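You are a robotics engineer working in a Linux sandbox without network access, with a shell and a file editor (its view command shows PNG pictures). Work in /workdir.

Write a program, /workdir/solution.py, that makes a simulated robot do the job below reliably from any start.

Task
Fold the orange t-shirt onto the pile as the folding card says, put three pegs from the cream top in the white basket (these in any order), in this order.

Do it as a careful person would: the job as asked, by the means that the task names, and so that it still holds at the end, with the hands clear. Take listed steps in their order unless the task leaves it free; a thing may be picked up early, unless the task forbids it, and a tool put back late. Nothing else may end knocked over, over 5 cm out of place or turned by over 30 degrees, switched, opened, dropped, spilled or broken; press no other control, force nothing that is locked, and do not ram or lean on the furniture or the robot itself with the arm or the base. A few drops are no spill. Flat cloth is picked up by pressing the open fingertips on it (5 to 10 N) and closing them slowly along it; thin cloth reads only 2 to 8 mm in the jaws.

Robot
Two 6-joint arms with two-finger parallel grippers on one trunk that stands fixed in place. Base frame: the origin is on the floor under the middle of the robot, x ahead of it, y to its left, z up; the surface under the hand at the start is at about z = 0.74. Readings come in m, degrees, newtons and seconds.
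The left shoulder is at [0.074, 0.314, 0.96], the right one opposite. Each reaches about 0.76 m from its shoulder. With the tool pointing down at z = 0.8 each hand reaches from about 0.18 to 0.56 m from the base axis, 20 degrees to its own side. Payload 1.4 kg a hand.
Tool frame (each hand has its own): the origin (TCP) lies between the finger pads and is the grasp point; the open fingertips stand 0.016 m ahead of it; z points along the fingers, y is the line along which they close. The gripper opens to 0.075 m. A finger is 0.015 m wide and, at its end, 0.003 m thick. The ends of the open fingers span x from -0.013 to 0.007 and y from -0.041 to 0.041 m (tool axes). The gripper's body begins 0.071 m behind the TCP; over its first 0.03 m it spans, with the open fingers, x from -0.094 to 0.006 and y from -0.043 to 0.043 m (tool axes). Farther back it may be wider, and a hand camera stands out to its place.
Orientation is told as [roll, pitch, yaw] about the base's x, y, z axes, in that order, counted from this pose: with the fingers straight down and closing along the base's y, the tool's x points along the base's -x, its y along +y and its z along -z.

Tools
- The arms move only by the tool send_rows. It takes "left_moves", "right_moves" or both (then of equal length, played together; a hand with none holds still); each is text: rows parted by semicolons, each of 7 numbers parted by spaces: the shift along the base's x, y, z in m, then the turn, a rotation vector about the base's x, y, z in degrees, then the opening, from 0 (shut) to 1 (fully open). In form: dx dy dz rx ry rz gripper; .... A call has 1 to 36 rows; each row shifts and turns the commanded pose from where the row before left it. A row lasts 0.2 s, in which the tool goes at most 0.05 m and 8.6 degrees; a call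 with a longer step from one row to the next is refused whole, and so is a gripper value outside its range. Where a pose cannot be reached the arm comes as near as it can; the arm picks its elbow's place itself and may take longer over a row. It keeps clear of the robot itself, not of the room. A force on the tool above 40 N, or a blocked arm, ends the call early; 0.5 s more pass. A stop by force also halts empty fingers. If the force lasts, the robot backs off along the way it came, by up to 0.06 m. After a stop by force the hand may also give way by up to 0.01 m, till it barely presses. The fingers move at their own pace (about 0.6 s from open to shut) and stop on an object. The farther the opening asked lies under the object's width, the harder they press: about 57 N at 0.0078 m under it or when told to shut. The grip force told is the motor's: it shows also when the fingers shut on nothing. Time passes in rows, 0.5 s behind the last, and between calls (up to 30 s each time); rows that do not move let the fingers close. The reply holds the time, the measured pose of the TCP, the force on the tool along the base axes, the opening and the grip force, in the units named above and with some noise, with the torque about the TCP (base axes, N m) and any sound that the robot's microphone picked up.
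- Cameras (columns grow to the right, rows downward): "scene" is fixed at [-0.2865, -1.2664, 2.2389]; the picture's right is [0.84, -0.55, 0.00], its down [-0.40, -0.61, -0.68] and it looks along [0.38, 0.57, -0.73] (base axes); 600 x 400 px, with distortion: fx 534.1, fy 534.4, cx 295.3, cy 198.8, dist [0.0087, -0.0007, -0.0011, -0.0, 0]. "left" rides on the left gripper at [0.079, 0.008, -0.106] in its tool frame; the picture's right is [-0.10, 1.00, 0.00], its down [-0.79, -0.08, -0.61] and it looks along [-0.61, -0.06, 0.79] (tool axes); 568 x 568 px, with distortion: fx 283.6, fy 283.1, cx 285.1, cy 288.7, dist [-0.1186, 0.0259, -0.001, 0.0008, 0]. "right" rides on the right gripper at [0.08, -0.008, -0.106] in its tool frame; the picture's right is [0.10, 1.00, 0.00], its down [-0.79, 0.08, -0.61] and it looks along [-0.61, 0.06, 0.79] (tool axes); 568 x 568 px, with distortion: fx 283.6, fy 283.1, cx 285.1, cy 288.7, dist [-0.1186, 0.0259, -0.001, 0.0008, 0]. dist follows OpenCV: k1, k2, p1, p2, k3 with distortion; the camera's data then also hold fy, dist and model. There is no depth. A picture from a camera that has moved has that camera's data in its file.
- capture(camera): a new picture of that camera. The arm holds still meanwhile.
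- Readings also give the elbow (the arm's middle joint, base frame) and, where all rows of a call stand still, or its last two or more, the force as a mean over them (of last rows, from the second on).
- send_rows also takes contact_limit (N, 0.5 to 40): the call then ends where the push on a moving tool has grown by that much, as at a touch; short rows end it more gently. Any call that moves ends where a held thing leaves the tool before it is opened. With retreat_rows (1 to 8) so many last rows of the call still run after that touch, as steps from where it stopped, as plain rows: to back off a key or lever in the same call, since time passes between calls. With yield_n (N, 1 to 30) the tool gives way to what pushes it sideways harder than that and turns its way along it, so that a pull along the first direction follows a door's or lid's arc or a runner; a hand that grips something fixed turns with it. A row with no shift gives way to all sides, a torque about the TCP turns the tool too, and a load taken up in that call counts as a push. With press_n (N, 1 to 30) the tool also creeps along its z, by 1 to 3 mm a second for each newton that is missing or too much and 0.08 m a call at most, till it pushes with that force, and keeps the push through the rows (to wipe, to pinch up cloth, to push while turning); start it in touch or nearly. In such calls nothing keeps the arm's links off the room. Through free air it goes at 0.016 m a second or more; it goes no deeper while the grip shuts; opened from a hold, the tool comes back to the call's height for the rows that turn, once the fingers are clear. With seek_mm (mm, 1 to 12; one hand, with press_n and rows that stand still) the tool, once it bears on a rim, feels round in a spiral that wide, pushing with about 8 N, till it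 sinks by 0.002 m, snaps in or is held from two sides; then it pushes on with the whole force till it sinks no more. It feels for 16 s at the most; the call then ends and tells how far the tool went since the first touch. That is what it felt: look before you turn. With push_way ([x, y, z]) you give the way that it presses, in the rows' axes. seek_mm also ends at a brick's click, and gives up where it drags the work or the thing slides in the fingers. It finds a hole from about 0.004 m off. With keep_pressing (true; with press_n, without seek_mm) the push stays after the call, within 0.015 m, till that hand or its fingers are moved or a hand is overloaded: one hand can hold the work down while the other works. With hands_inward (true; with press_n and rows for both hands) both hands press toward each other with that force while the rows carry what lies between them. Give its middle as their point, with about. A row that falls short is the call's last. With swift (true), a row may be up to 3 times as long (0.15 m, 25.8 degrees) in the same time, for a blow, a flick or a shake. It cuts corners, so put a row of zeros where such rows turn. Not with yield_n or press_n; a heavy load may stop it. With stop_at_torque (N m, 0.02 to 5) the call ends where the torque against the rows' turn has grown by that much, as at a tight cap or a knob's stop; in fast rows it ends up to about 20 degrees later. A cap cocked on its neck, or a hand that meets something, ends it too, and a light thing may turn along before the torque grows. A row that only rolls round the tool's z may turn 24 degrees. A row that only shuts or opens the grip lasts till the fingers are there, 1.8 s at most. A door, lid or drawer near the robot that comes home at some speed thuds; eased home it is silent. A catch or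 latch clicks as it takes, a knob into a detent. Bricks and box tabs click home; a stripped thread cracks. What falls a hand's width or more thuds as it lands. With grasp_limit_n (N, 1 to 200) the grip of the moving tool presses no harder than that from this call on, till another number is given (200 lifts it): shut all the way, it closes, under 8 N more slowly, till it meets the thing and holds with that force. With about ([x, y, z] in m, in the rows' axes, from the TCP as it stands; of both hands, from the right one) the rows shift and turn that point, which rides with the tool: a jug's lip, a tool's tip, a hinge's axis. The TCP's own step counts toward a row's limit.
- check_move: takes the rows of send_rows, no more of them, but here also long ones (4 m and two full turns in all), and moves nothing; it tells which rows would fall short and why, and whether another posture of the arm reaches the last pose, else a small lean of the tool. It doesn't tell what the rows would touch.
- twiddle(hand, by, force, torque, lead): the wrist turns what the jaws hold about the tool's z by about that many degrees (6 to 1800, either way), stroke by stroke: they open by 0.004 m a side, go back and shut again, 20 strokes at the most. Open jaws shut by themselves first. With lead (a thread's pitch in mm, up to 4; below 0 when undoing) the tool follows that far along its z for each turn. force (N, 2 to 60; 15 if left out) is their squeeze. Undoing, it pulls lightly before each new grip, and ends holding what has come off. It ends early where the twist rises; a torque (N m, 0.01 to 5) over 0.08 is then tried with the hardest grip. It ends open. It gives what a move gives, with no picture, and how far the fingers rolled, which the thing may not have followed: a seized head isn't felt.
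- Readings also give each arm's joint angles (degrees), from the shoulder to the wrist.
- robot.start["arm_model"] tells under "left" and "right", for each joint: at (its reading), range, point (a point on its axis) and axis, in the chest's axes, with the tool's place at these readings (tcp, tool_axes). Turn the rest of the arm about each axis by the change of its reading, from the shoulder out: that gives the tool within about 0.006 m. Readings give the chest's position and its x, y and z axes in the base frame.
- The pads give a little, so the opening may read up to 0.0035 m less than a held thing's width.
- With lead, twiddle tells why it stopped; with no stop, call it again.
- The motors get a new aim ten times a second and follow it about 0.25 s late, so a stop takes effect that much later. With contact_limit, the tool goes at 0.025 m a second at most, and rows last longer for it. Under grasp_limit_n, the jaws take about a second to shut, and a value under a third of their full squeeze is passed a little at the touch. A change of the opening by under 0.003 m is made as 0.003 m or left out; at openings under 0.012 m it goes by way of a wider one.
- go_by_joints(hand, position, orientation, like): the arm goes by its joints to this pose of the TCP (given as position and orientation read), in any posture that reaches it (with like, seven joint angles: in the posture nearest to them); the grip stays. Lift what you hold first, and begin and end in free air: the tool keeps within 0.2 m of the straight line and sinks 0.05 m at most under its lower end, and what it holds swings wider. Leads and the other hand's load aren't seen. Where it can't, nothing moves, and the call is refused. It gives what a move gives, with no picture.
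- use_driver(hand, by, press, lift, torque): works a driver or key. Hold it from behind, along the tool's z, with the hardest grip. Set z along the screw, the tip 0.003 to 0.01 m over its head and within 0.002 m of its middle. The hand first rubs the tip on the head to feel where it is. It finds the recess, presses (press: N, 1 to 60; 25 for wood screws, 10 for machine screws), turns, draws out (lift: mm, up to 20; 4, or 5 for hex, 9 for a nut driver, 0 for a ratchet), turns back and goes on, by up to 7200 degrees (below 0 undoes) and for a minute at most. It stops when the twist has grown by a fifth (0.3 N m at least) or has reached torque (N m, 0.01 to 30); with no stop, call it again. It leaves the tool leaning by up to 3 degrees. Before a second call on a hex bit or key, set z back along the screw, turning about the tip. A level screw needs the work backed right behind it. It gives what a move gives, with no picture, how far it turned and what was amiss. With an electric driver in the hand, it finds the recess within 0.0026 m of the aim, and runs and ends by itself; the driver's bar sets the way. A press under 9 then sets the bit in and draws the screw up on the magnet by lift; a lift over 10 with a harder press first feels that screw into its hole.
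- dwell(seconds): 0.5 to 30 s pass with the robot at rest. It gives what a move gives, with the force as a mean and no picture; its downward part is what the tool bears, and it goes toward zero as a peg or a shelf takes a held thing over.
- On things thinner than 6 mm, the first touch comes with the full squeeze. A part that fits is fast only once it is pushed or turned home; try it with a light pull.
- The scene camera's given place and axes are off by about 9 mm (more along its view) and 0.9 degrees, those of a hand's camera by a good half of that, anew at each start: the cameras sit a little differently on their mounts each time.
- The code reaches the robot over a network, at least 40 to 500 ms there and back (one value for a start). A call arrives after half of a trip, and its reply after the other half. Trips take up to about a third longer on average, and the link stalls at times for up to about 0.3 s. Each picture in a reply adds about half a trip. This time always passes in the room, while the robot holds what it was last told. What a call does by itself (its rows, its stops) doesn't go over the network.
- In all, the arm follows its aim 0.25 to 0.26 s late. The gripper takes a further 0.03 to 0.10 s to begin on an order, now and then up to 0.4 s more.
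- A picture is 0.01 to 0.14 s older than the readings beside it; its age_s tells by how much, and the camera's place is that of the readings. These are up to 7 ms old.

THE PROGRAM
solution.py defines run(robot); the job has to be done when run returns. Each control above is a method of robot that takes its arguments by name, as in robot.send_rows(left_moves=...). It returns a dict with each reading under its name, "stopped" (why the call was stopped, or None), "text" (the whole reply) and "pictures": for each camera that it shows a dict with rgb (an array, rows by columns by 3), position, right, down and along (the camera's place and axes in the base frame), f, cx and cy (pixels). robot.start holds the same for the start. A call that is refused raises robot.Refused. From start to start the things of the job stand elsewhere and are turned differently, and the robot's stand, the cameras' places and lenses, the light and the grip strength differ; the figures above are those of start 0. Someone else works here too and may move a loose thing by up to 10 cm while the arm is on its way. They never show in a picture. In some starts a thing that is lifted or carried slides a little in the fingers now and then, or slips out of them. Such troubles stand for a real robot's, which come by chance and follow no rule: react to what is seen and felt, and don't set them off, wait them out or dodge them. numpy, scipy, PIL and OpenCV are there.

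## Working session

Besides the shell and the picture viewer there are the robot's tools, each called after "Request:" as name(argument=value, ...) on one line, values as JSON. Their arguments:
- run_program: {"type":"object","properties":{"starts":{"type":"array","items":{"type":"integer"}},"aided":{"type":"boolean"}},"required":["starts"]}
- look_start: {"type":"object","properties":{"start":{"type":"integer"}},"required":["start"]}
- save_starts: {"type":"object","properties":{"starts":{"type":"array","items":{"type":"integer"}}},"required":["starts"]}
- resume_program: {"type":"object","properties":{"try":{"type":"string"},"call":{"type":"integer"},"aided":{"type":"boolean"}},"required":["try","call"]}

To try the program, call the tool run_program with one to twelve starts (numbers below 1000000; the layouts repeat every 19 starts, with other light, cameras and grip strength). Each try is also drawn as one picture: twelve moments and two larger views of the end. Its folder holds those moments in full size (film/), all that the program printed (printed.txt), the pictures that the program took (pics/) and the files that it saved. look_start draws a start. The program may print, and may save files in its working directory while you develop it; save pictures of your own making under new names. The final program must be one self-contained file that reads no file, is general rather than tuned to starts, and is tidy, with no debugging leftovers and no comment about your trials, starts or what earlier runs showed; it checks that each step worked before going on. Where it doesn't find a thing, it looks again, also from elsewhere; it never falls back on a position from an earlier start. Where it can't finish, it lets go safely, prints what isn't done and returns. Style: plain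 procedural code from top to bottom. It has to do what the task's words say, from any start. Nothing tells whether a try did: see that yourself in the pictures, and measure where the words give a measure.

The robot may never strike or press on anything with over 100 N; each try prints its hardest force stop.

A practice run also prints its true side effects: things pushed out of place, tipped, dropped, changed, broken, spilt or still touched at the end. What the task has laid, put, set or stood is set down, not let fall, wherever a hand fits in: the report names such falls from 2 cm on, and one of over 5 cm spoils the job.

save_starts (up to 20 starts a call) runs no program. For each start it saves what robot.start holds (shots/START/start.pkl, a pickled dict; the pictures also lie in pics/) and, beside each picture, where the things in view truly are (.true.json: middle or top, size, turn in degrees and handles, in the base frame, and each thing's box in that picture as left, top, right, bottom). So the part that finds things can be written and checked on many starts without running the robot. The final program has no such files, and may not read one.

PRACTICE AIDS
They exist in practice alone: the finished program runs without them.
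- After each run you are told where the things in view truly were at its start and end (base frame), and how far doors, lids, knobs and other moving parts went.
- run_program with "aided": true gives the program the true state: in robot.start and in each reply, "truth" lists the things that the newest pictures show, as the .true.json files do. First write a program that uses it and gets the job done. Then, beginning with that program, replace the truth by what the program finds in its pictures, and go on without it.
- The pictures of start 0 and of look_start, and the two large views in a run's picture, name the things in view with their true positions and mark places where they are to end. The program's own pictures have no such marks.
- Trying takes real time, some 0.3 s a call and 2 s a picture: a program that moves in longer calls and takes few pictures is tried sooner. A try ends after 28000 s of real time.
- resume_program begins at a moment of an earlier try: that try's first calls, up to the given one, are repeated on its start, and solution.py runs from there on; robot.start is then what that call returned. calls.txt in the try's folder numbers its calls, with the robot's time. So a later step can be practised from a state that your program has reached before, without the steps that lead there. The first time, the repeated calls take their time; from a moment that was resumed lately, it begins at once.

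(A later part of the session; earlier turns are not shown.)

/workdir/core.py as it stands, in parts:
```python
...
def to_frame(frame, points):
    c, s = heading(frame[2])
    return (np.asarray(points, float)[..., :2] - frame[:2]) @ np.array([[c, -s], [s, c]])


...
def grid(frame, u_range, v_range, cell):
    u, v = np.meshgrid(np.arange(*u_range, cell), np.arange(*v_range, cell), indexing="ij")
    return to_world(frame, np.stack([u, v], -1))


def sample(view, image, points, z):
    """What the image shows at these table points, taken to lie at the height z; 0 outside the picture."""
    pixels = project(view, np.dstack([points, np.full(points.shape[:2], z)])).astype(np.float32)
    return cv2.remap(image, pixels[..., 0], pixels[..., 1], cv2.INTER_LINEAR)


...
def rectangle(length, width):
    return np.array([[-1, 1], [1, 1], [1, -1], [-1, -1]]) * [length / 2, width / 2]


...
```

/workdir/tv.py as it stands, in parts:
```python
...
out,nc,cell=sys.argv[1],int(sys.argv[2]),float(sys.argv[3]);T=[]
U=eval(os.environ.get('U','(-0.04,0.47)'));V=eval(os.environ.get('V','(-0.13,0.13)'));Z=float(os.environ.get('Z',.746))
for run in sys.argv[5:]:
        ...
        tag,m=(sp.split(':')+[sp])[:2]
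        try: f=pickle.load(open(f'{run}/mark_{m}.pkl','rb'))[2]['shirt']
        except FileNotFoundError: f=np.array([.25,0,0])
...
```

View /workdir/v/a.png

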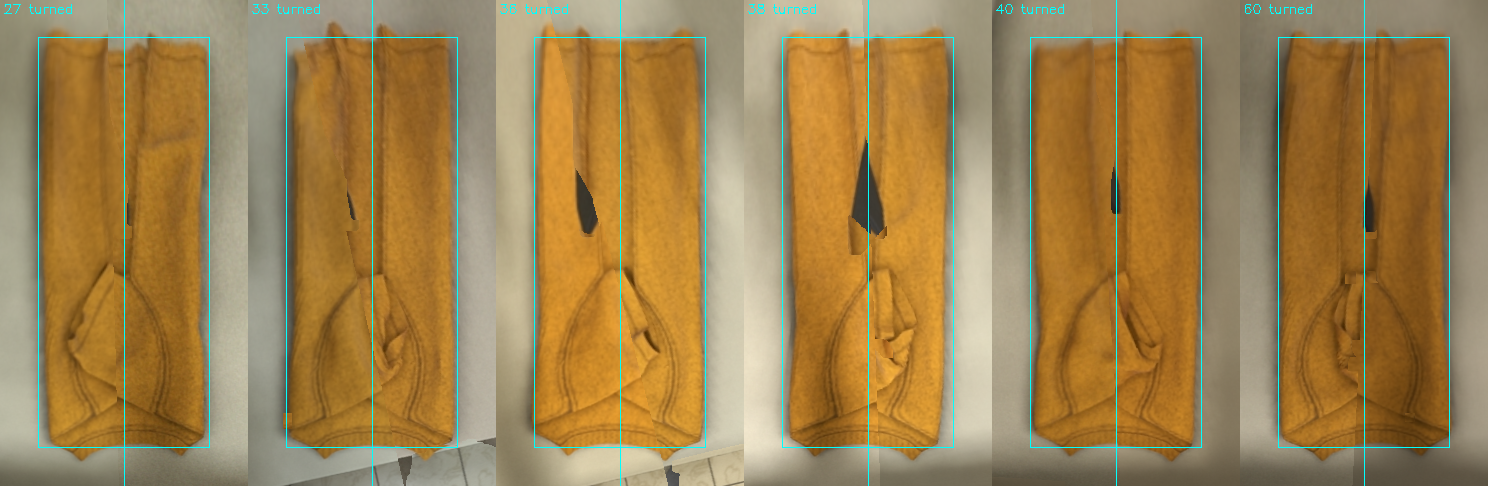

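View /workdir/v/b.png

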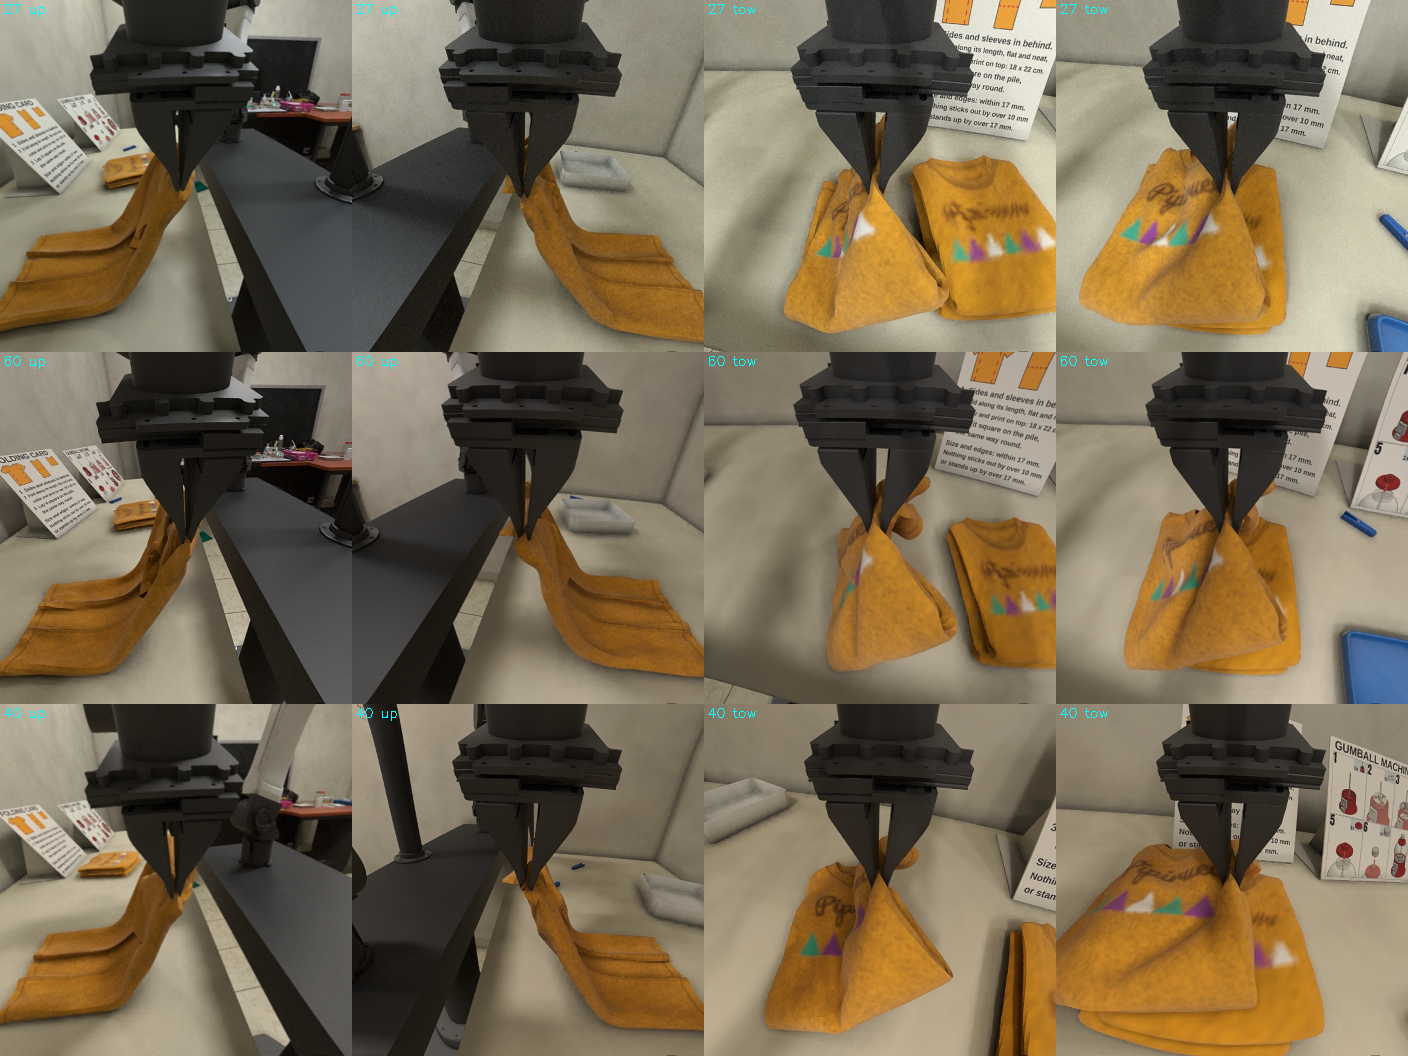

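View /workdir/v/c.png

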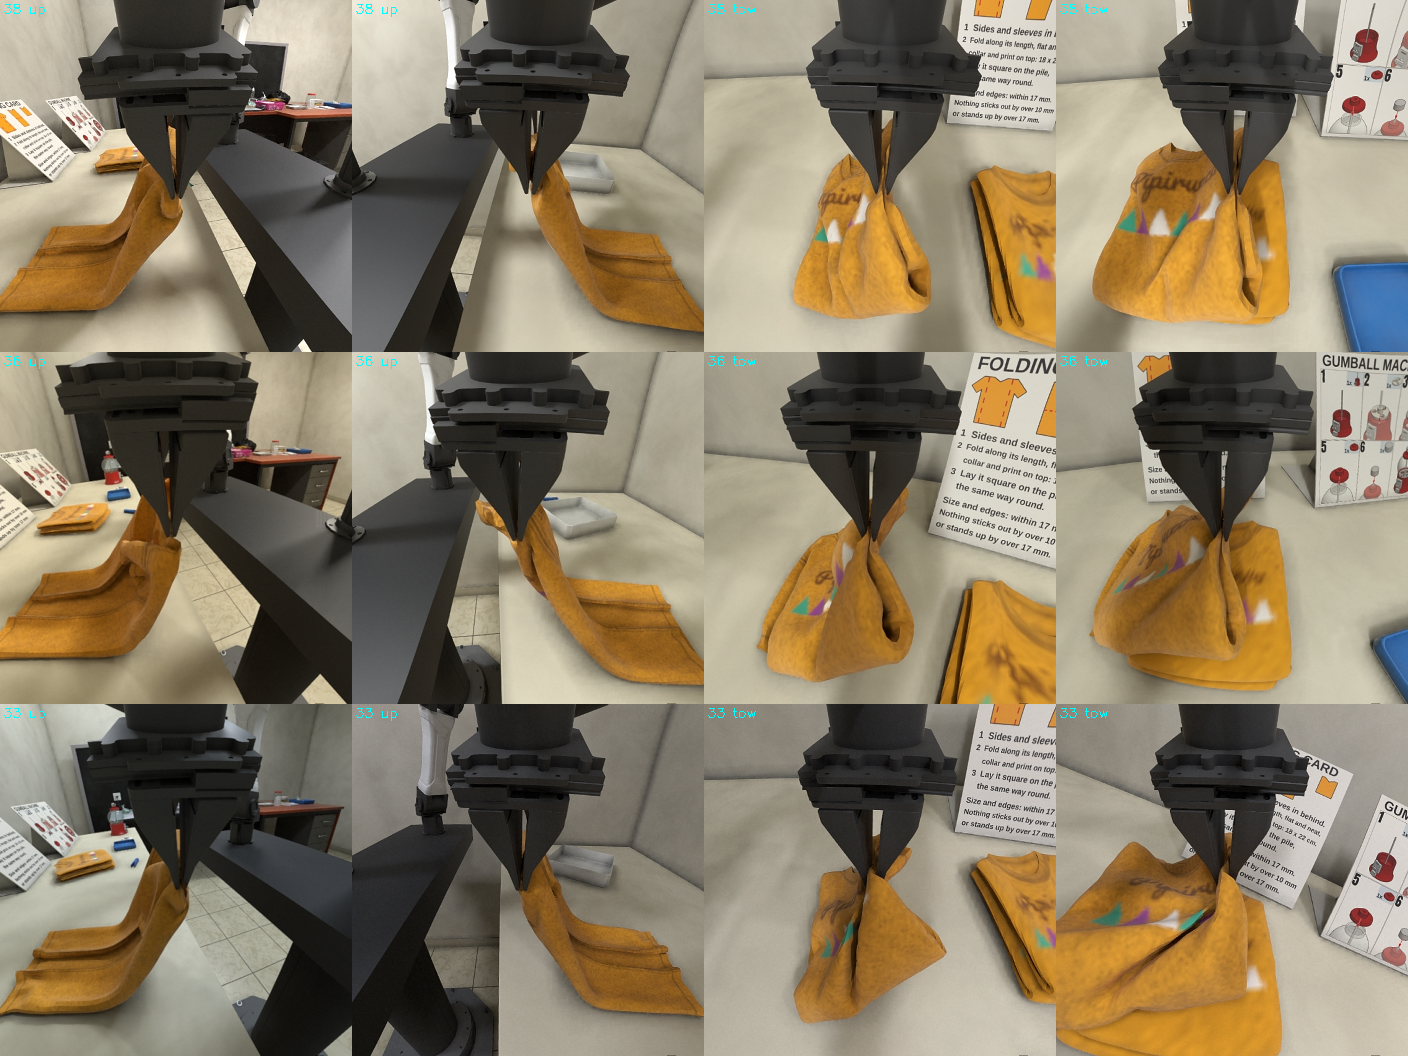

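```bash
cd /workdir && cat > fin.py <<'E'
# fin.py runs... : true end state of the shirt in the top pile shirt's frame (mm)
import pickle,sys,numpy as np
from core import *
np.set_printoptions(precision=0,suppress=True,linewidth=200)
for run in sys.argv[1:]:
    L=pickle.load(open(run+'/log.pkl','rb')); A=[t for _,_,c in L for t in c.get('truth',[]) if 'centre' in t]
    P=[t for t in A if t['name']=='folded orange t-shirt' and t['centre'][2]>.76]; S=[t for t in A if t['name']=='orange t-shirt'][-1]
    if not P: print(run,'no pile'); continue
    f=np.r_[P[-1]['centre'][:2],np.radians(P[-1]['yaw']+90)]; F=lambda p:np.round(1000*to_frame(f,np.array(p))).astype(int).tolist()
    if len(sys.argv)==2: print(S)
    C=np.array(F(S['corners'])); C=C[np.argsort(np.arctan2(C[:,1],C[:,0]))]
    print(run[-9:],'centre',F(S['centre']),'neck',F(S['neck']),'corners(nr,fr,fl,nl)',C.tolist(),'top',round(1000*(S['top_z']-.782)),'low',round(1000*(min(c[2] for c in S['corners']+S['own_corners'])-.782)),'pile moved',np.round(1000*(np.array(P[-1]['centre'][:2])-P[0]['centre'][:2])),P[-1]['yaw']-P[0]['yaw'])
E
python3 fin.py runs/019_start60; python3 fin.py runs/019_*
```

```text
{'name': 'orange t-shirt', 'centre': [0.359, -0.382, 0.793], 'corners': [[0.286, -0.484, 0.786], [0.479, -0.461, 0.787], [0.424, -0.265, 0.778], [0.242, -0.311, 0.79]], 'top_z': 0.812, 'own_corners': [[0.438, -0.315, 0.792], [0.449, -0.392, 0.788], [0.367, -0.39, 0.793], [0.388, -0.414, 0.797]], 'lies_open': 0.28, 'neck': [0.469, -0.378, 0.783]}
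9_start60 centre [-16, 9] neck [93, -6] corners(nr,fr,fl,nl) [[-105, -79], [89, -90], [69, 113], [-119, 99]] top 30 low -4 pile moved [0. 0.] 0.0
9_start27 centre [-17, 8] neck [92, -14] corners(nr,fr,fl,nl) [[-107, -73], [83, -95], [77, 102], [-105, 102]] top 30 low 5 pile moved [0. 0.] 0.0
9_start33 centre [-8, 31] neck [106, 30] corners(nr,fr,fl,nl) [[-90, -55], [101, -65], [89, 117], [-106, 114]] top 36 low 5 pile moved [  5. -20.] 1.0
9_start36 centre [-7, 25] neck [111, 49] corners(nr,fr,fl,nl) [[-105, -63], [109, -55], [115, 101], [-96, 130]] top 29 low -37 pile moved [ 0. -1.] 0.0
9_start38 centre [-13, 15] neck [99, 28] corners(nr,fr,fl,nl) [[-111, -64], [103, -64], [83, 108], [-112, 102]] top 38 low 4 pile moved [ 0. -1.] 0.0
9_start40 centre [-3, 21] neck [106, 4] corners(nr,fr,fl,nl) [[-106, -59], [103, -74], [109, 100], [-91, 115]] top 32 low -1 pile moved [ -7. -33.] 5.0
9_start60 centre [-16, 9] neck [93, -6] corners(nr,fr,fl,nl) [[-105, -79], [89, -90], [69, 113], [-119, 99]] top 30 low -4 pile moved [0. 0.] 0.0
```

View /workdir/runs/019_start60/film.png

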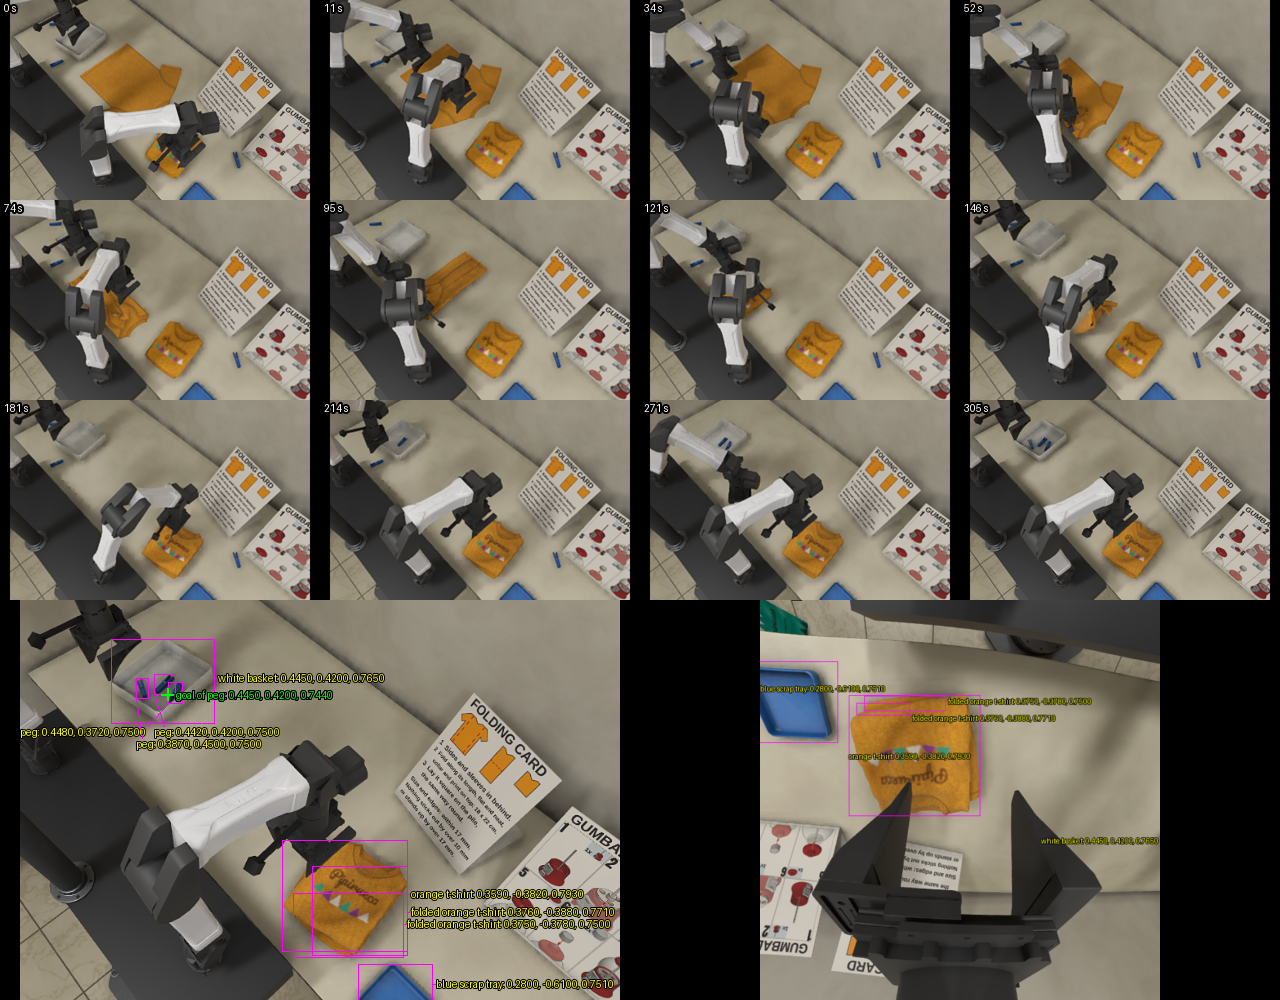

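```bash
cd /workdir && grep -nE -B4 -A6 'pinched \[.*(12\.6|10\.7|8\.9)\]|pinched \[.*\[12\.6' runs/019_start27/say.txt runs/019_start36/say.txt | cut -d: -f2- | cut -c1-230 | sed 's/runs.019_//' ; grep -n "stop=[^N]" runs/019_*/say.txt | cut -c1-250
```

```text
start27/say.txt-51-  #49 send_rows [] t=69.2 wall=465 stop=None | l [0.475, 0.2149, 0.7578] F[-1.6, -0.9, 9.9] w0.0361 0.1 | r [0.5473, -0.1098, 0.7578] F[3.2, 2.2, 9.1] w0.0358 0.1
start27/say.txt-52-down l [ 0.1 -2.3 -0.1] rot [-0.2 -0.6  0.6] r [-2.8 -0.8 -0.1] rot [ 0.1  0.9 -0.2]
start27/say.txt-53-  #50 send_rows ['grasp_limit_n'] t=74.9 wall=556 stop=None | l [0.4678, 0.2163, 0.758] F[-4.2, 0.0, 10.5] w0.005 12.8 | r [0.544, -0.1103, 0.7578] F[-4.8, -1.4, 9.6] w0.0022 46.2
start27/say.txt-54-  #51 send_rows ['grasp_limit_n'] t=75.8 wall=570 stop=None | l [0.4678, 0.2163, 0.758] F[-3.6, 0.1, 10.3] w0.005 12.6
55:pinched [0.005, 0.0022] [12.6, 46.5] l [-7.9  0.  -0.2] rot [ 1.7 -0.4  0.4] r [-6.6 -1.3 -0.1] rot [-0.8  1.2 -0.1]
start27/say.txt-56-  #52 send_rows [] t=77.7 wall=599 stop=None | l [0.4391, 0.2197, 0.7903] F[5.1, -1.4, -0.7] w0.0048 11.0 | r [0.4643, -0.1033, 0.8365] F[6.2, 1.7, 1.0] w0.0022 45.6
start27/say.txt-57-  #55 send_rows [] t=80.7 wall=637 stop=None | l [0.3882, 0.2215, 0.7645] F[0.0, 0.8, 3.2] w0.0048 11.1 | r [0.2956, -0.0924, 0.7714] F[1.9, -0.8, 2.2] w0.0022 46.1
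start27/say.txt-58-end l [-0.1  2.  -1.2] rot [ 0.5 -0.2 -0.7] r [-0.1  1.6 -0.8] rot [-0.6 -0.3  0.3]
start27/say.txt-59-  #56 send_rows [] t=83.0 wall=663 stop=None | l [0.344, 0.2234, 0.8094] F[1.0, 0.7, -0.9] w0.0227 0.1 | r [0.2493, -0.0867, 0.8174] F[1.0, -0.1, -1.1] w0.0221 0.2
start27/say.txt-60-  #57 send_rows [] t=86.6 wall=669 stop=None | l [0.2926, 0.1504, 0.975] F[0.8, 0.5, -2.0] w0.0748 0.1 | r [0.2919, -0.1118, 0.9751] F[-0.2, 0.5, -2.9] w0.075 0.1
start27/say.txt-61-WIDTH [0.1763 0.1701]
--
start36/say.txt-24-  #31 send_rows [] t=43.6 wall=148 stop=None | l [0.2573, -0.0471, 0.7587] F[-0.6, 0.6, 10.6] w0.0357 0.2 | r [0.3819, -0.3722, 0.7596] F[-1.1, -0.1, 9.7] w0.0359 0.0
start36/say.txt-25-down l [-0.8  0.5 -0. ] rot [ 0.6 -0.   0.2] r [-3.7 -0.2  0.7] rot [ 1.1 -0.1  0. ]
start36/say.txt-26-  #32 send_rows ['grasp_limit_n'] t=49.4 wall=251 stop=None | l [0.2643, -0.0491, 0.7589] F[-1.2, 0.5, 11.6] w0.0023 53.4 | r [0.3815, -0.3713, 0.7595] F[-1.9, 1.3, 9.6] w0.004 10.9
start36/say.txt-27-  #33 send_rows ['grasp_limit_n'] t=50.3 wall=275 stop=None | r [0.3815, -0.3713, 0.7595] F[-1.8, 1.7, 9.5] w0.004 10.7
28:pinched [0.0023, 0.004] [52.8, 10.7] l [ 6.9 -2.   0.6] rot [-1.2 -0.2  0.2] r [-3.8  0.9  0.7] rot [1.2 0.3 0. ]
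start36/say.txt-29-  #34 send_rows [] t=52.3 wall=315 stop=None | l [0.3468, -0.041, 0.8454] F[-3.4, 4.7, -0.7] w0.0023 52.2 | r [0.421, -0.3662, 0.8021] F[-3.5, 0.7, 1.2] w0.0039 10.2
start36/say.txt-30-  #37 send_rows [] t=55.8 wall=389 stop=None | l [0.5027, -0.0136, 0.7714] F[-5.8, 3.9, 0.9] w0.0023 53.6 | r [0.4749, -0.3595, 0.7695] F[-2.0, -0.4, 3.6] w0.0039 10.5
start36/say.txt-31-end l [-4.6  1.1 -3.1] rot [1.  0.8 0.3] r [2.5 0.  3.5] rot [-0.3  0.4  0.2]
start36/say.txt-32-  #38 send_rows [] t=58.3 wall=440 stop=None | l [0.5513, -0.0075, 0.811] F[2.4, -2.5, -0.6] w0.0224 0.1 | r [0.5192, -0.3535, 0.8032] F[0.4, -0.6, -2.8] w0.0229 0.1
start36/say.txt-33-  #39 send_rows [] t=62.5 wall=445 stop=None | l [0.4642, 0.0013, 0.9713] F[4.2, -2.6, 0.9] w0.075 0.2 | r [0.4764, -0.2708, 0.9705] F[2.7, -1.3, -0.4] w0.0747 0.1
start36/say.txt-34-NEAR [0.0721 0.0963]
--
start36/say.txt-95-  #79 send_rows [] t=140.9 wall=1085 stop=None | r [0.2537, -0.1191, 0.7602] F[-0.9, -2.9, 16.1] w0.0416 0.1
start36/say.txt-96-down r [-2.1 -1.7  3.6] rot [-1.1  0.8  0.3]
start36/say.txt-97-  #80 send_rows ['grasp_limit_n'] t=146.7 wall=1131 stop=None | r [0.2515, -0.119, 0.7589] F[-1.0, -0.3, 15.2] w0.0053 8.9
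start36/say.txt-98-  #81 send_rows ['grasp_limit_n'] t=147.6 wall=1139 stop=None | r [0.2515, -0.119, 0.7589] F[-0.9, -1.2, 14.5] w0.0053 8.9
99:pinched [0.0053] [8.9] r [-4.3 -2.4  2.6] rot [-1.4  1.2  0.2]
start36/say.txt-100-  #82 send_rows [] t=150.3 wall=1165 stop=None | l [0.2874, 0.0142, 0.9569] F[-0.1, 0.8, -1.4] w0.0018 53.1 | r [0.2581, -0.1262, 0.9688] F[-0.6, 0.7, -1.8] w0.0023 52.9
start36/say.txt-101-  #85 send_rows [] t=154.8 wall=1211 stop=None | l [0.5607, -0.047, 0.7707] F[-0.8, 0.3, 1.2] w0.0018 52.9 | r [0.5473, -0.2141, 0.781] F[-6.3, 0.1, 1.6] w0.0023 53.0
start36/say.txt-102-half end l [-10.1   3.4  -2.8] rot [ 1.7  1.1 -1. ] r [0.8 3.6 1. ] rot [-0.1  0.2 -0.2]
start36/say.txt-103-  #86 send_rows [] t=157.2 wall=1237 stop=None | l [0.6091, -0.0566, 0.8019] F[7.7, -4.4, -1.7] w0.0227 0.1 | r [0.5997, -0.2256, 0.8276] F[-1.1, 0.5, -0.3] w0.0224 0.0
start36/say.txt-104-  #87 send_rows [] t=161.4 wall=1248 stop=None | l [0.4395, 0.017, 0.9711] F[0.0, -0.8, -1.4] w0.075 0.1 | r [0.4518, -0.2502, 0.9704] F[0.5, -0.4, -2.0] w0.075 0.1
start36/say.txt-105-PACKET [ 0.3664 -0.1206 -0.0418] [  0.2853 -24.7709 204.6629] 174 [0.1293 0.0992] [0.0908 0.108 ]
runs/019_start27/say.txt:148:  #129 send_rows [] t=209.9 wall=1434 stop=stopped in row 3 (left hand): the force on the tool passed its limit at 40 N (the readings are from after the stop); the commanded pose is now the measured one | l [0.4117, 0.580
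runs/019_start38/say.txt:157:  #137 send_rows ['grasp_limit_n'] t=207.8 wall=1471 stop=stopped in row 1 (left hand): the force on the tool passed its limit at 40 N (the readings are from after the stop); the commanded pose is now the measured one | l
runs/019_start38/say.txt:185:  #154 send_rows [] t=229.8 wall=1508 stop=stopped in row 3 (left hand): the force on the tool passed its limit at 40 N (the readings are from after the stop); the commanded pose is now the measured one | l [0.3337, 0.477
```

```bash
cd /workdir && for n in 38 36 27; do echo == $n; grep -E -B12 'TROUBLE' runs/019_start$n/say.txt | cut -c1-200; done; grep -hE "^peg (seen|held)" runs/019_start{60,33,40}/say.txt | cut -c1-150
```

```text
== 38
peg grasp left [ 0.3253  0.4743 -2.5735] 0.48116186469534084
  #132 send_rows [] t=202.5 wall=1462 stop=None | l [0.3315, 0.4726, 0.8714] F[2.4, 2.0, -0.8] w0.0421 0.2
peg seen [ 0.3281  0.4758 -2.5726] [2.839  1.5167] [13.5049  0.3936]
peg grasp left [ 0.3281  0.4758 -2.5726] 0.4465470264071661
  #134 send_rows [] t=204.2 wall=1467 stop=None | l [0.3327, 0.472, 0.8291] F[-0.6, -0.1, 2.2] w0.0421 0.0
  #135 send_rows [] t=205.6 wall=1468 stop=None | l [0.3328, 0.473, 0.7775] F[-0.5, 0.3, 2.6] w0.0421 0.1
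above l [-1.5 -4.4 -0.8] rot [0.6 0.5 0.2]
  #136 send_rows [] t=206.9 wall=1470 stop=None | l [0.3302, 0.4761, 0.7691] F[-4.8, -5.5, 17.6] w0.0421 0.0
down l [-4.2 -2.   3.1] rot [0.1 1.  0. ]
  #137 send_rows ['grasp_limit_n'] t=207.8 wall=1471 stop=stopped in row 1 (left hand): the force on the tool passed its limit at 40 N (the readings are from after the stop); the commanded pose is now
peg held 0.0376 l [-2.7 -2.4  4.6] rot [0.2 0.8 0.1]
  #138 send_rows [] t=209.0 wall=1473 stop=None | l [0.3423, 0.4826, 0.7854] F[1.1, -0.1, -3.2] w0.0417 0.2
TROUBLE the fingers missed a peg Traceback (most recent call last):
--
peg grasp right [ 0.2293 -0.5582  1.8159] 0.7696573206987349
  #175 send_rows [] t=266.2 wall=1567 stop=None | r [0.227, -0.5567, 0.8627] F[-0.1, -0.5, 1.0] w0.042 0.0
peg seen [ 0.2285 -0.5614  1.8157] [-0.7566 -3.1948] [-2.2956 -4.4698]
peg grasp right [ 0.2285 -0.5614  1.8157] 0.9312538797715493
  #177 send_rows [] t=269.0 wall=1574 stop=None | r [0.2271, -0.5601, 0.8255] F[-1.6, 4.0, 0.3] w0.042 0.0
  #178 send_rows [] t=270.2 wall=1576 stop=None | r [0.2264, -0.5588, 0.77] F[-1.0, 0.4, 1.5] w0.042 0.1
above r [1.2 0.1 1. ] rot [ 0.9  0.9 -1.4]
  #179 send_rows [] t=271.6 wall=1578 stop=None | r [0.2264, -0.5627, 0.7628] F[-0.1, 1.1, 6.8] w0.042 0.0
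down r [ 1.4 -3.6  5.8] rot [ 0.7  0.3 -1.2]
  #180 send_rows ['grasp_limit_n'] t=273.9 wall=1581 stop=None | r [0.2265, -0.5639, 0.7627] F[0.0, -0.1, 7.5] w0.0 4.6
peg held 0.0 r [ 1.6 -4.7  5.7] rot [ 1.   0.1 -1.3]
  #181 send_rows [] t=275.1 wall=1582 stop=None | r [0.2306, -0.5643, 0.7648] F[-2.5, 3.6, 1.6] w0.0418 0.1
TROUBLE the fingers missed a peg Traceback (most recent call last):
== 36
peg grasp left [ 0.3     0.     -2.2377] 2.331468351712829e-16
  #176 send_rows [] t=339.4 wall=1883 stop=None | l [0.3089, 0.0045, 0.8661] F[-1.9, 3.6, 0.4] w0.0417 0.1
peg seen [ 0.3019 -0.0111  0.8827] [  1.8852 -11.0548] [ 4.3947 -7.2025]
peg grasp left [ 0.3019 -0.0111 -2.2589] 2.331468351712829e-16
  #178 send_rows [] t=341.2 wall=1887 stop=None | l [0.3115, -0.0045, 0.8251] F[0.7, -0.2, 1.2] w0.0417 0.1
  #179 send_rows [] t=342.6 wall=1889 stop=None | l [0.3118, -0.0066, 0.7706] F[1.3, -0.6, 0.8] w0.0417 0.0
above l [-1.8  0.4  1.9] rot [ 0.1 -0.3  0.3]
  #180 send_rows [] t=344.2 wall=1891 stop=None | l [0.3126, -0.0063, 0.7576] F[-0.4, 0.1, 5.7] w0.0416 0.1
down l [-0.4  1.   0.5] rot [ 0.4 -0.2  0.5]
  #181 send_rows ['grasp_limit_n'] t=346.8 wall=1895 stop=None | l [0.3127, -0.0067, 0.7576] F[-0.5, -0.7, 5.8] w0.0 41.1
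peg held 0.0 l [-1.1  0.8  0.2] rot [ 0.4 -0.2  0.5]
  #182 send_rows [] t=348.3 wall=1897 stop=None | l [0.3161, -0.0085, 0.7593] F[0.8, -2.0, 0.2] w0.0423 0.1
TROUBLE the fingers missed a peg Traceback (most recent call last):
== 27
peg grasp left [0.4175 0.5815 2.4068] 0.4614512582108583
  #125 send_rows [] t=205.2 wall=1426 stop=None | l [0.4173, 0.5815, 0.8737] F[-5.8, -2.7, -0.8] w0.0417 0.0
peg seen [0.4146 0.5786 2.4209] [-2.9166 -2.8607] [-6.5423  0.6792]
peg grasp left [0.4146 0.5786 2.4209] 0.4753343591843813
  #127 send_rows [] t=207.3 wall=1431 stop=None | l [0.4091, 0.5797, 0.8278] F[5.3, 3.3, -0.7] w0.0417 0.1
  #128 send_rows [] t=208.6 wall=1433 stop=None | l [0.4118, 0.5798, 0.7819] F[0.2, 0.0, 1.3] w0.0417 0.1
above l [-3.6 -4.  13.2] rot [ 0.1 -1.2  1.2]
  #129 send_rows [] t=209.9 wall=1434 stop=stopped in row 3 (left hand): the force on the tool passed its limit at 40 N (the readings are from after the stop); the commanded pose is now the measured o
down l [0. 0. 0.] rot [0. 0. 0.]
  #130 send_rows ['grasp_limit_n'] t=212.2 wall=1437 stop=None | l [0.4122, 0.5806, 0.7621] F[0.0, 0.3, 0.5] w0.0 0.1
peg held 0.0 l [0. 0. 0.] rot [0. 0. 0.]
  #131 send_rows [] t=213.4 wall=1438 stop=None | l [0.4109, 0.5801, 0.7625] F[-0.5, -0.6, 0.2] w0.0423 0.0
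TROUBLE the fingers missed a peg Traceback (most recent call last):
peg seen [0.4164 0.6486 2.4822] [-2.6295 -2.0482] [-3.0156 -0.2075]
peg held 0.015 l [-2.2 -4.1  5. ] rot [ 0.6  0.6 -0.2]
peg seen [0.2591 0.3849 2.9144] [-0.0604 -0.921 ] [-1.0938 -3.863 ]
peg held 0.0136 l [1.4 1.6 0.6] rot [-0.2  0.4 -0.6]
peg seen [ 0.5404 -0.6199  0.9422] [ 0.0061 -6.7482] [11.5899 -1.2431]
peg held 0.0159 r [ 1.1  1.2 10.3] rot [-0.1 -0.  -0. ]
peg seen [ 0.2996 -0.0024  0.8886] [-0.4298 -2.3916] [1.2078 1.3407]
peg held 0.0143 l [ 0.2 -0.6 -0.2] rot [ 0.1 -0.8  0.4]
peg seen [ 0.366   0.2769 -2.7693] [0.3822 0.7327] [ 9.6002 -2.1881]
peg held 0.0137 l [-0.1  2.6  1.8] rot [-0.4  0.2  0.1]
peg seen [0.3461 0.1562 1.6556] [-4.5222 -3.4324] [ 1.7126 -4.6318]
peg held 0.0146 l [-2.7  0.5  0.5] rot [ 0.7 -0.  -0.7]
peg seen [ 0.3413 -0.5565  1.2049] [-4.7696 -7.3424] [-5.4874 -6.2457]
peg held 0.0139 r [0.3 2.2 1.4] rot [ 0.1  0.1 -1.3]
peg seen [ 0.3412 -0.007   0.8313] [-7.4244 -7.0225] [-1.0646 -1.784 ]
peg held 0.0144 l [-3.7  2.2  0.1] rot [ 0.6  0.1 -0.4]
peg seen [ 0.4528  0.2774 -2.4101] [4.0489 9.4506] [11.1586  9.732 ]
peg held 0.0142 l [ 0.  -1.3  0.4] rot [-0.1  0.5  0.4]
peg seen [ 0.3273  0.0931 -2.3925] [-4.2914 -4.1063] [6.2515 3.006 ]
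peg held 0.0142 l [ 1.2 -0.6 -1.1] rot [ 0.   0.6 -0.5]
peg seen [ 0.2683 -0.6416  2.7873] [4.0548 1.5503] [2.6331 4.1136]
peg held 0.0146 r [ 0.7 -1.8  2.1] rot [ 0.6 -0.4  0.3]
peg seen [ 0.2926 -0.0126  0.8899] [ -7.3698 -12.5654] [ -4.1237 -12.7173]
peg seen [ 0.2904 -0.01    0.8763] [-2.2443  2.5369] [ -6.368  -10.1804]
peg held 0.0137 l [ 0.5 -0.  -0.7] rot [-0.4  0.6 -0.6]
```

```bash
cd /workdir && sed -n 148,149p runs/019_start27/say.txt; sed -n '157p;176,190p' runs/019_start38/say.txt | cut -c1-420; python3 - <<'E'
import pickle
from core import *
T=[]
for n in (38,27,36,60):
    S=pickle.load(open(f'runs/019_start{n}/shots.pkl','rb'))
    V=[v for t,v in S if t=='peg']
    R=[]
    for v in V[:6]:
        im=np.ascontiguousarray(cv2.resize(v['rgb'][::-1,::-1][100:500,84:484],(250,250),interpolation=cv2.INTER_AREA)); cv2.putText(im,f"{n} {v['name']}",(3,13),0,0.45,(0,255,255),1); R.append(im)
    while len(R)<6: R.append(R[0]*0)
    T.append(np.hstack(R))
cv2.imwrite('v/a.png',np.vstack(T)[:,:,::-1])
E
```

```text
  #129 send_rows [] t=209.9 wall=1434 stop=stopped in row 3 (left hand): the force on the tool passed its limit at 40 N (the readings are from after the stop); the commanded pose is now the measured one | l [0.4117, 0.5806, 0.7621] F[0.6, -0.3, 0.5] w0.0417 0.1
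down l [0. 0. 0.] rot [0. 0. 0.]
  #137 send_rows ['grasp_limit_n'] t=207.8 wall=1471 stop=stopped in row 1 (left hand): the force on the tool passed its limit at 40 N (the readings are from after the stop); the commanded pose is now the measured one | l [0.3316, 0.4751, 0.7707] F[-2.3, -1.3, 5.5] w0.0376 2.9
ROUND 1 [0.408  0.308  1.5708] 0.6827451 [array([0.425 , 0.4556, 3.1129]), array([ 0.2293, -0.5582,  1.8159]), array([ 0.3262,  0.4725, -2.5664])] 3
  #149 send_rows [] t=222.4 wall=1497 stop=None | l [0.2964, 0.2765, 1.0055] F[2.8, 0.9, 1.1] w0.0747 0.0 | r [0.275, -0.3654, 0.999] F[2.9, -1.6, 1.1] w0.075 0.1
peg grasp left [ 0.3262  0.4725 -2.5664] 0.48692796996670534
  #150 send_rows [] t=225.4 wall=1500 stop=None | l [0.3416, 0.4755, 0.8827] F[0.2, -0.7, 1.3] w0.0417 0.0
peg seen [ 0.3272  0.4761 -2.5745] [1.0361 3.5675] [12.6405  0.6705]
peg grasp left [ 0.3272  0.4761 -2.5745] 0.44660015003945425
  #152 send_rows [] t=227.4 wall=1504 stop=None | l [0.3397, 0.4768, 0.8425] F[0.5, 0.0, 1.8] w0.0417 0.1
  #153 send_rows [] t=228.6 wall=1506 stop=None | l [0.3355, 0.4747, 0.7885] F[0.1, 0.5, 2.4] w0.0417 0.1
above l [ 2.2 -3.2  9.5] rot [ 0.7 -0.7 -0.3]
  #154 send_rows [] t=229.8 wall=1508 stop=stopped in row 3 (left hand): the force on the tool passed its limit at 40 N (the readings are from after the stop); the commanded pose is now the measured one | l [0.3337, 0.4771, 0.7716] F[-0.9, -1.2, 4.6] w0.0415 0.0
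down l [0. 0. 0.] rot [0. 0. 0.]
  #155 send_rows ['grasp_limit_n'] t=231.8 wall=1510 stop=None | l [0.3331, 0.4782, 0.7717] F[2.2, 0.2, 0.0] w0.0137 28.1
peg held 0.0137 l [-1.   0.7 -0.2] rot [-0.3  0.1 -0.1]
  #156 send_rows [] t=233.1 wall=1513 stop=None | l [0.3402, 0.4841, 0.8795] F[-0.3, -1.4, -2.1] w0.0137 27.7
resting left 0.03000000000000047 (array([0.408 , 0.308 , 0.7548]), 'drop', 1, 'tilt', 0, 'lean', 35, 'yaw', 1)
```

View /workdir/v/a.png

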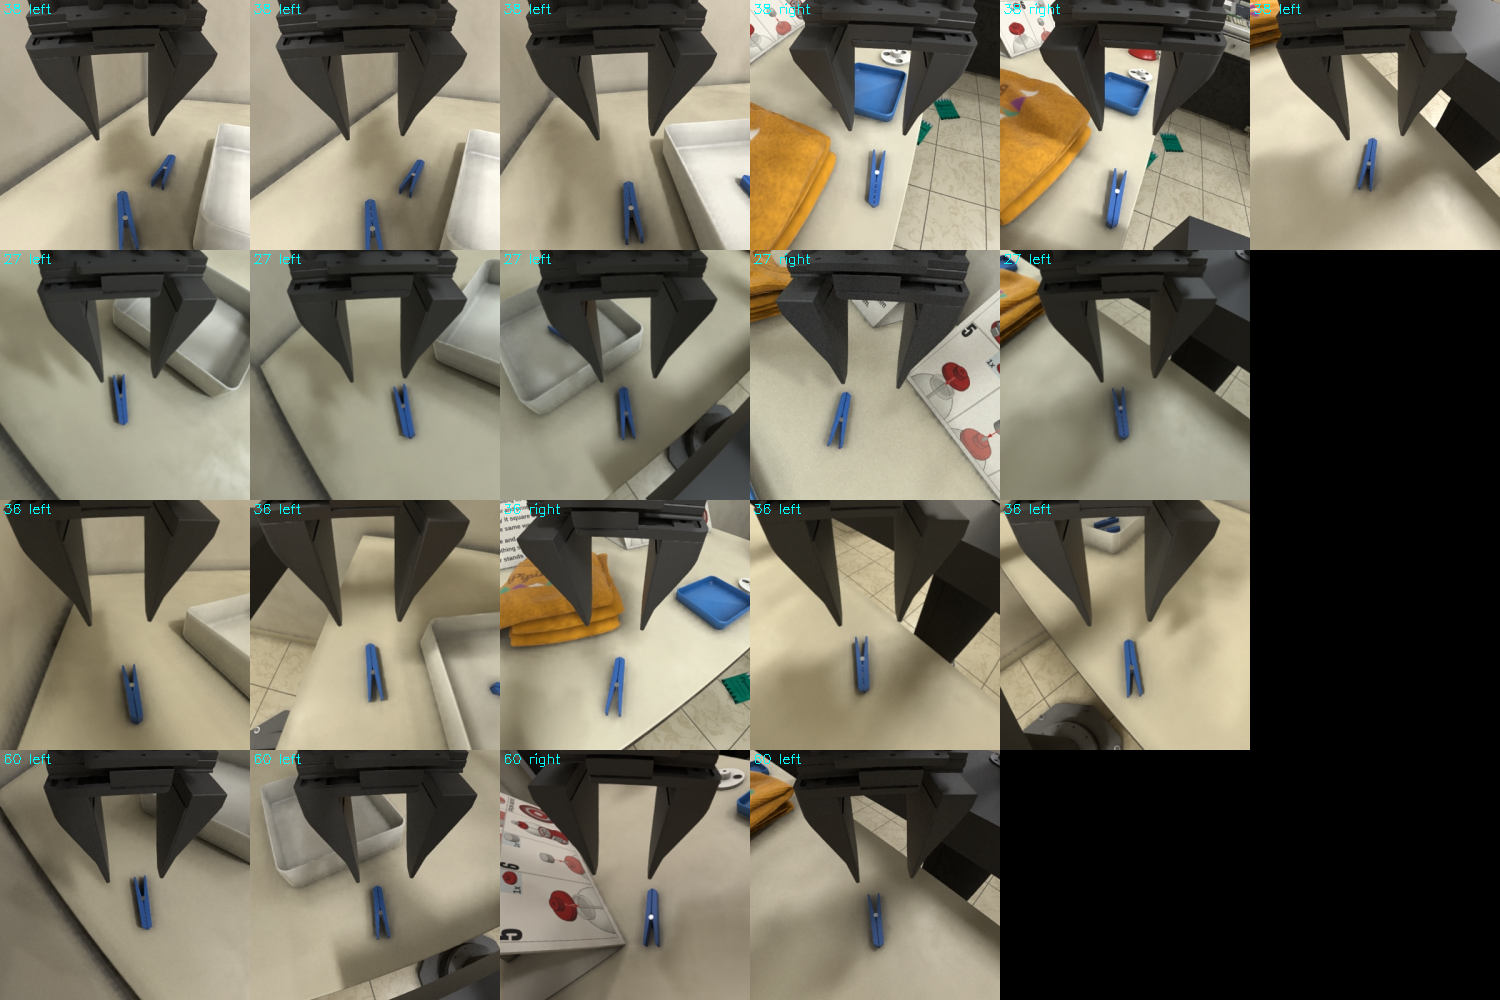

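```bash
cd /workdir
cat > tv2.py <<'E'
# tv2.py out cols cell tag:cam:mark,.. runs... : single views from above in the frame of a mark
import sys,pickle,os
from core import *
out,nc,cell=sys.argv[1],int(sys.argv[2]),float(sys.argv[3]);T=[]
U=eval(os.environ.get('U','(-0.02,0.40)'));V=eval(os.environ.get('V','(-0.13,0.13)'));Z=float(os.environ.get('Z',.745))
for sp in sys.argv[4].split(','):
    for run in sys.argv[5:]:
        S=pickle.load(open(run+'/shots.pkl','rb'))
        tag,cam,m,i=(sp.split(':')+['0'])[:4]
        f=pickle.load(open(f'{run}/mark_{m}.pkl','rb'))[2]['shirt']
        v=[v for t,v in S if t==tag and v['name']==cam][int(i)]
        im=sample(v,v['rgb'],grid(f,U,V,cell),Z)
        P=lambda u,v:(int((v-V[0])/cell),int((u-U[0])/cell))
        cv2.rectangle(im,P(0,-.09),P(.4312,.09),(0,255,255),1); cv2.line(im,P(U[0],0),P(U[1],0),(0,255,255),1)
        for u in np.arange(0,.4,.05): cv2.line(im,P(u,-.1),P(u,-.09),(0,255,255),1)
        im=np.ascontiguousarray(im[::-1,::-1]); cv2.putText(im,run.split('start')[-1]+' '+tag+' '+cam,(3,13),0,0.45,(0,255,255),1); T.append(im)
while len(T)%nc: T.append(T[0]*0)
cv2.imwrite(out,np.vstack([np.hstack(T[i:i+nc]) for i in range(0,len(T),nc)])[:,:,::-1])
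E
python3 tv2.py v/a.png 6 0.00105 up:left:turned,up:right:turned,packet:right:turned runs/019_*
```

```text
(no output)
```

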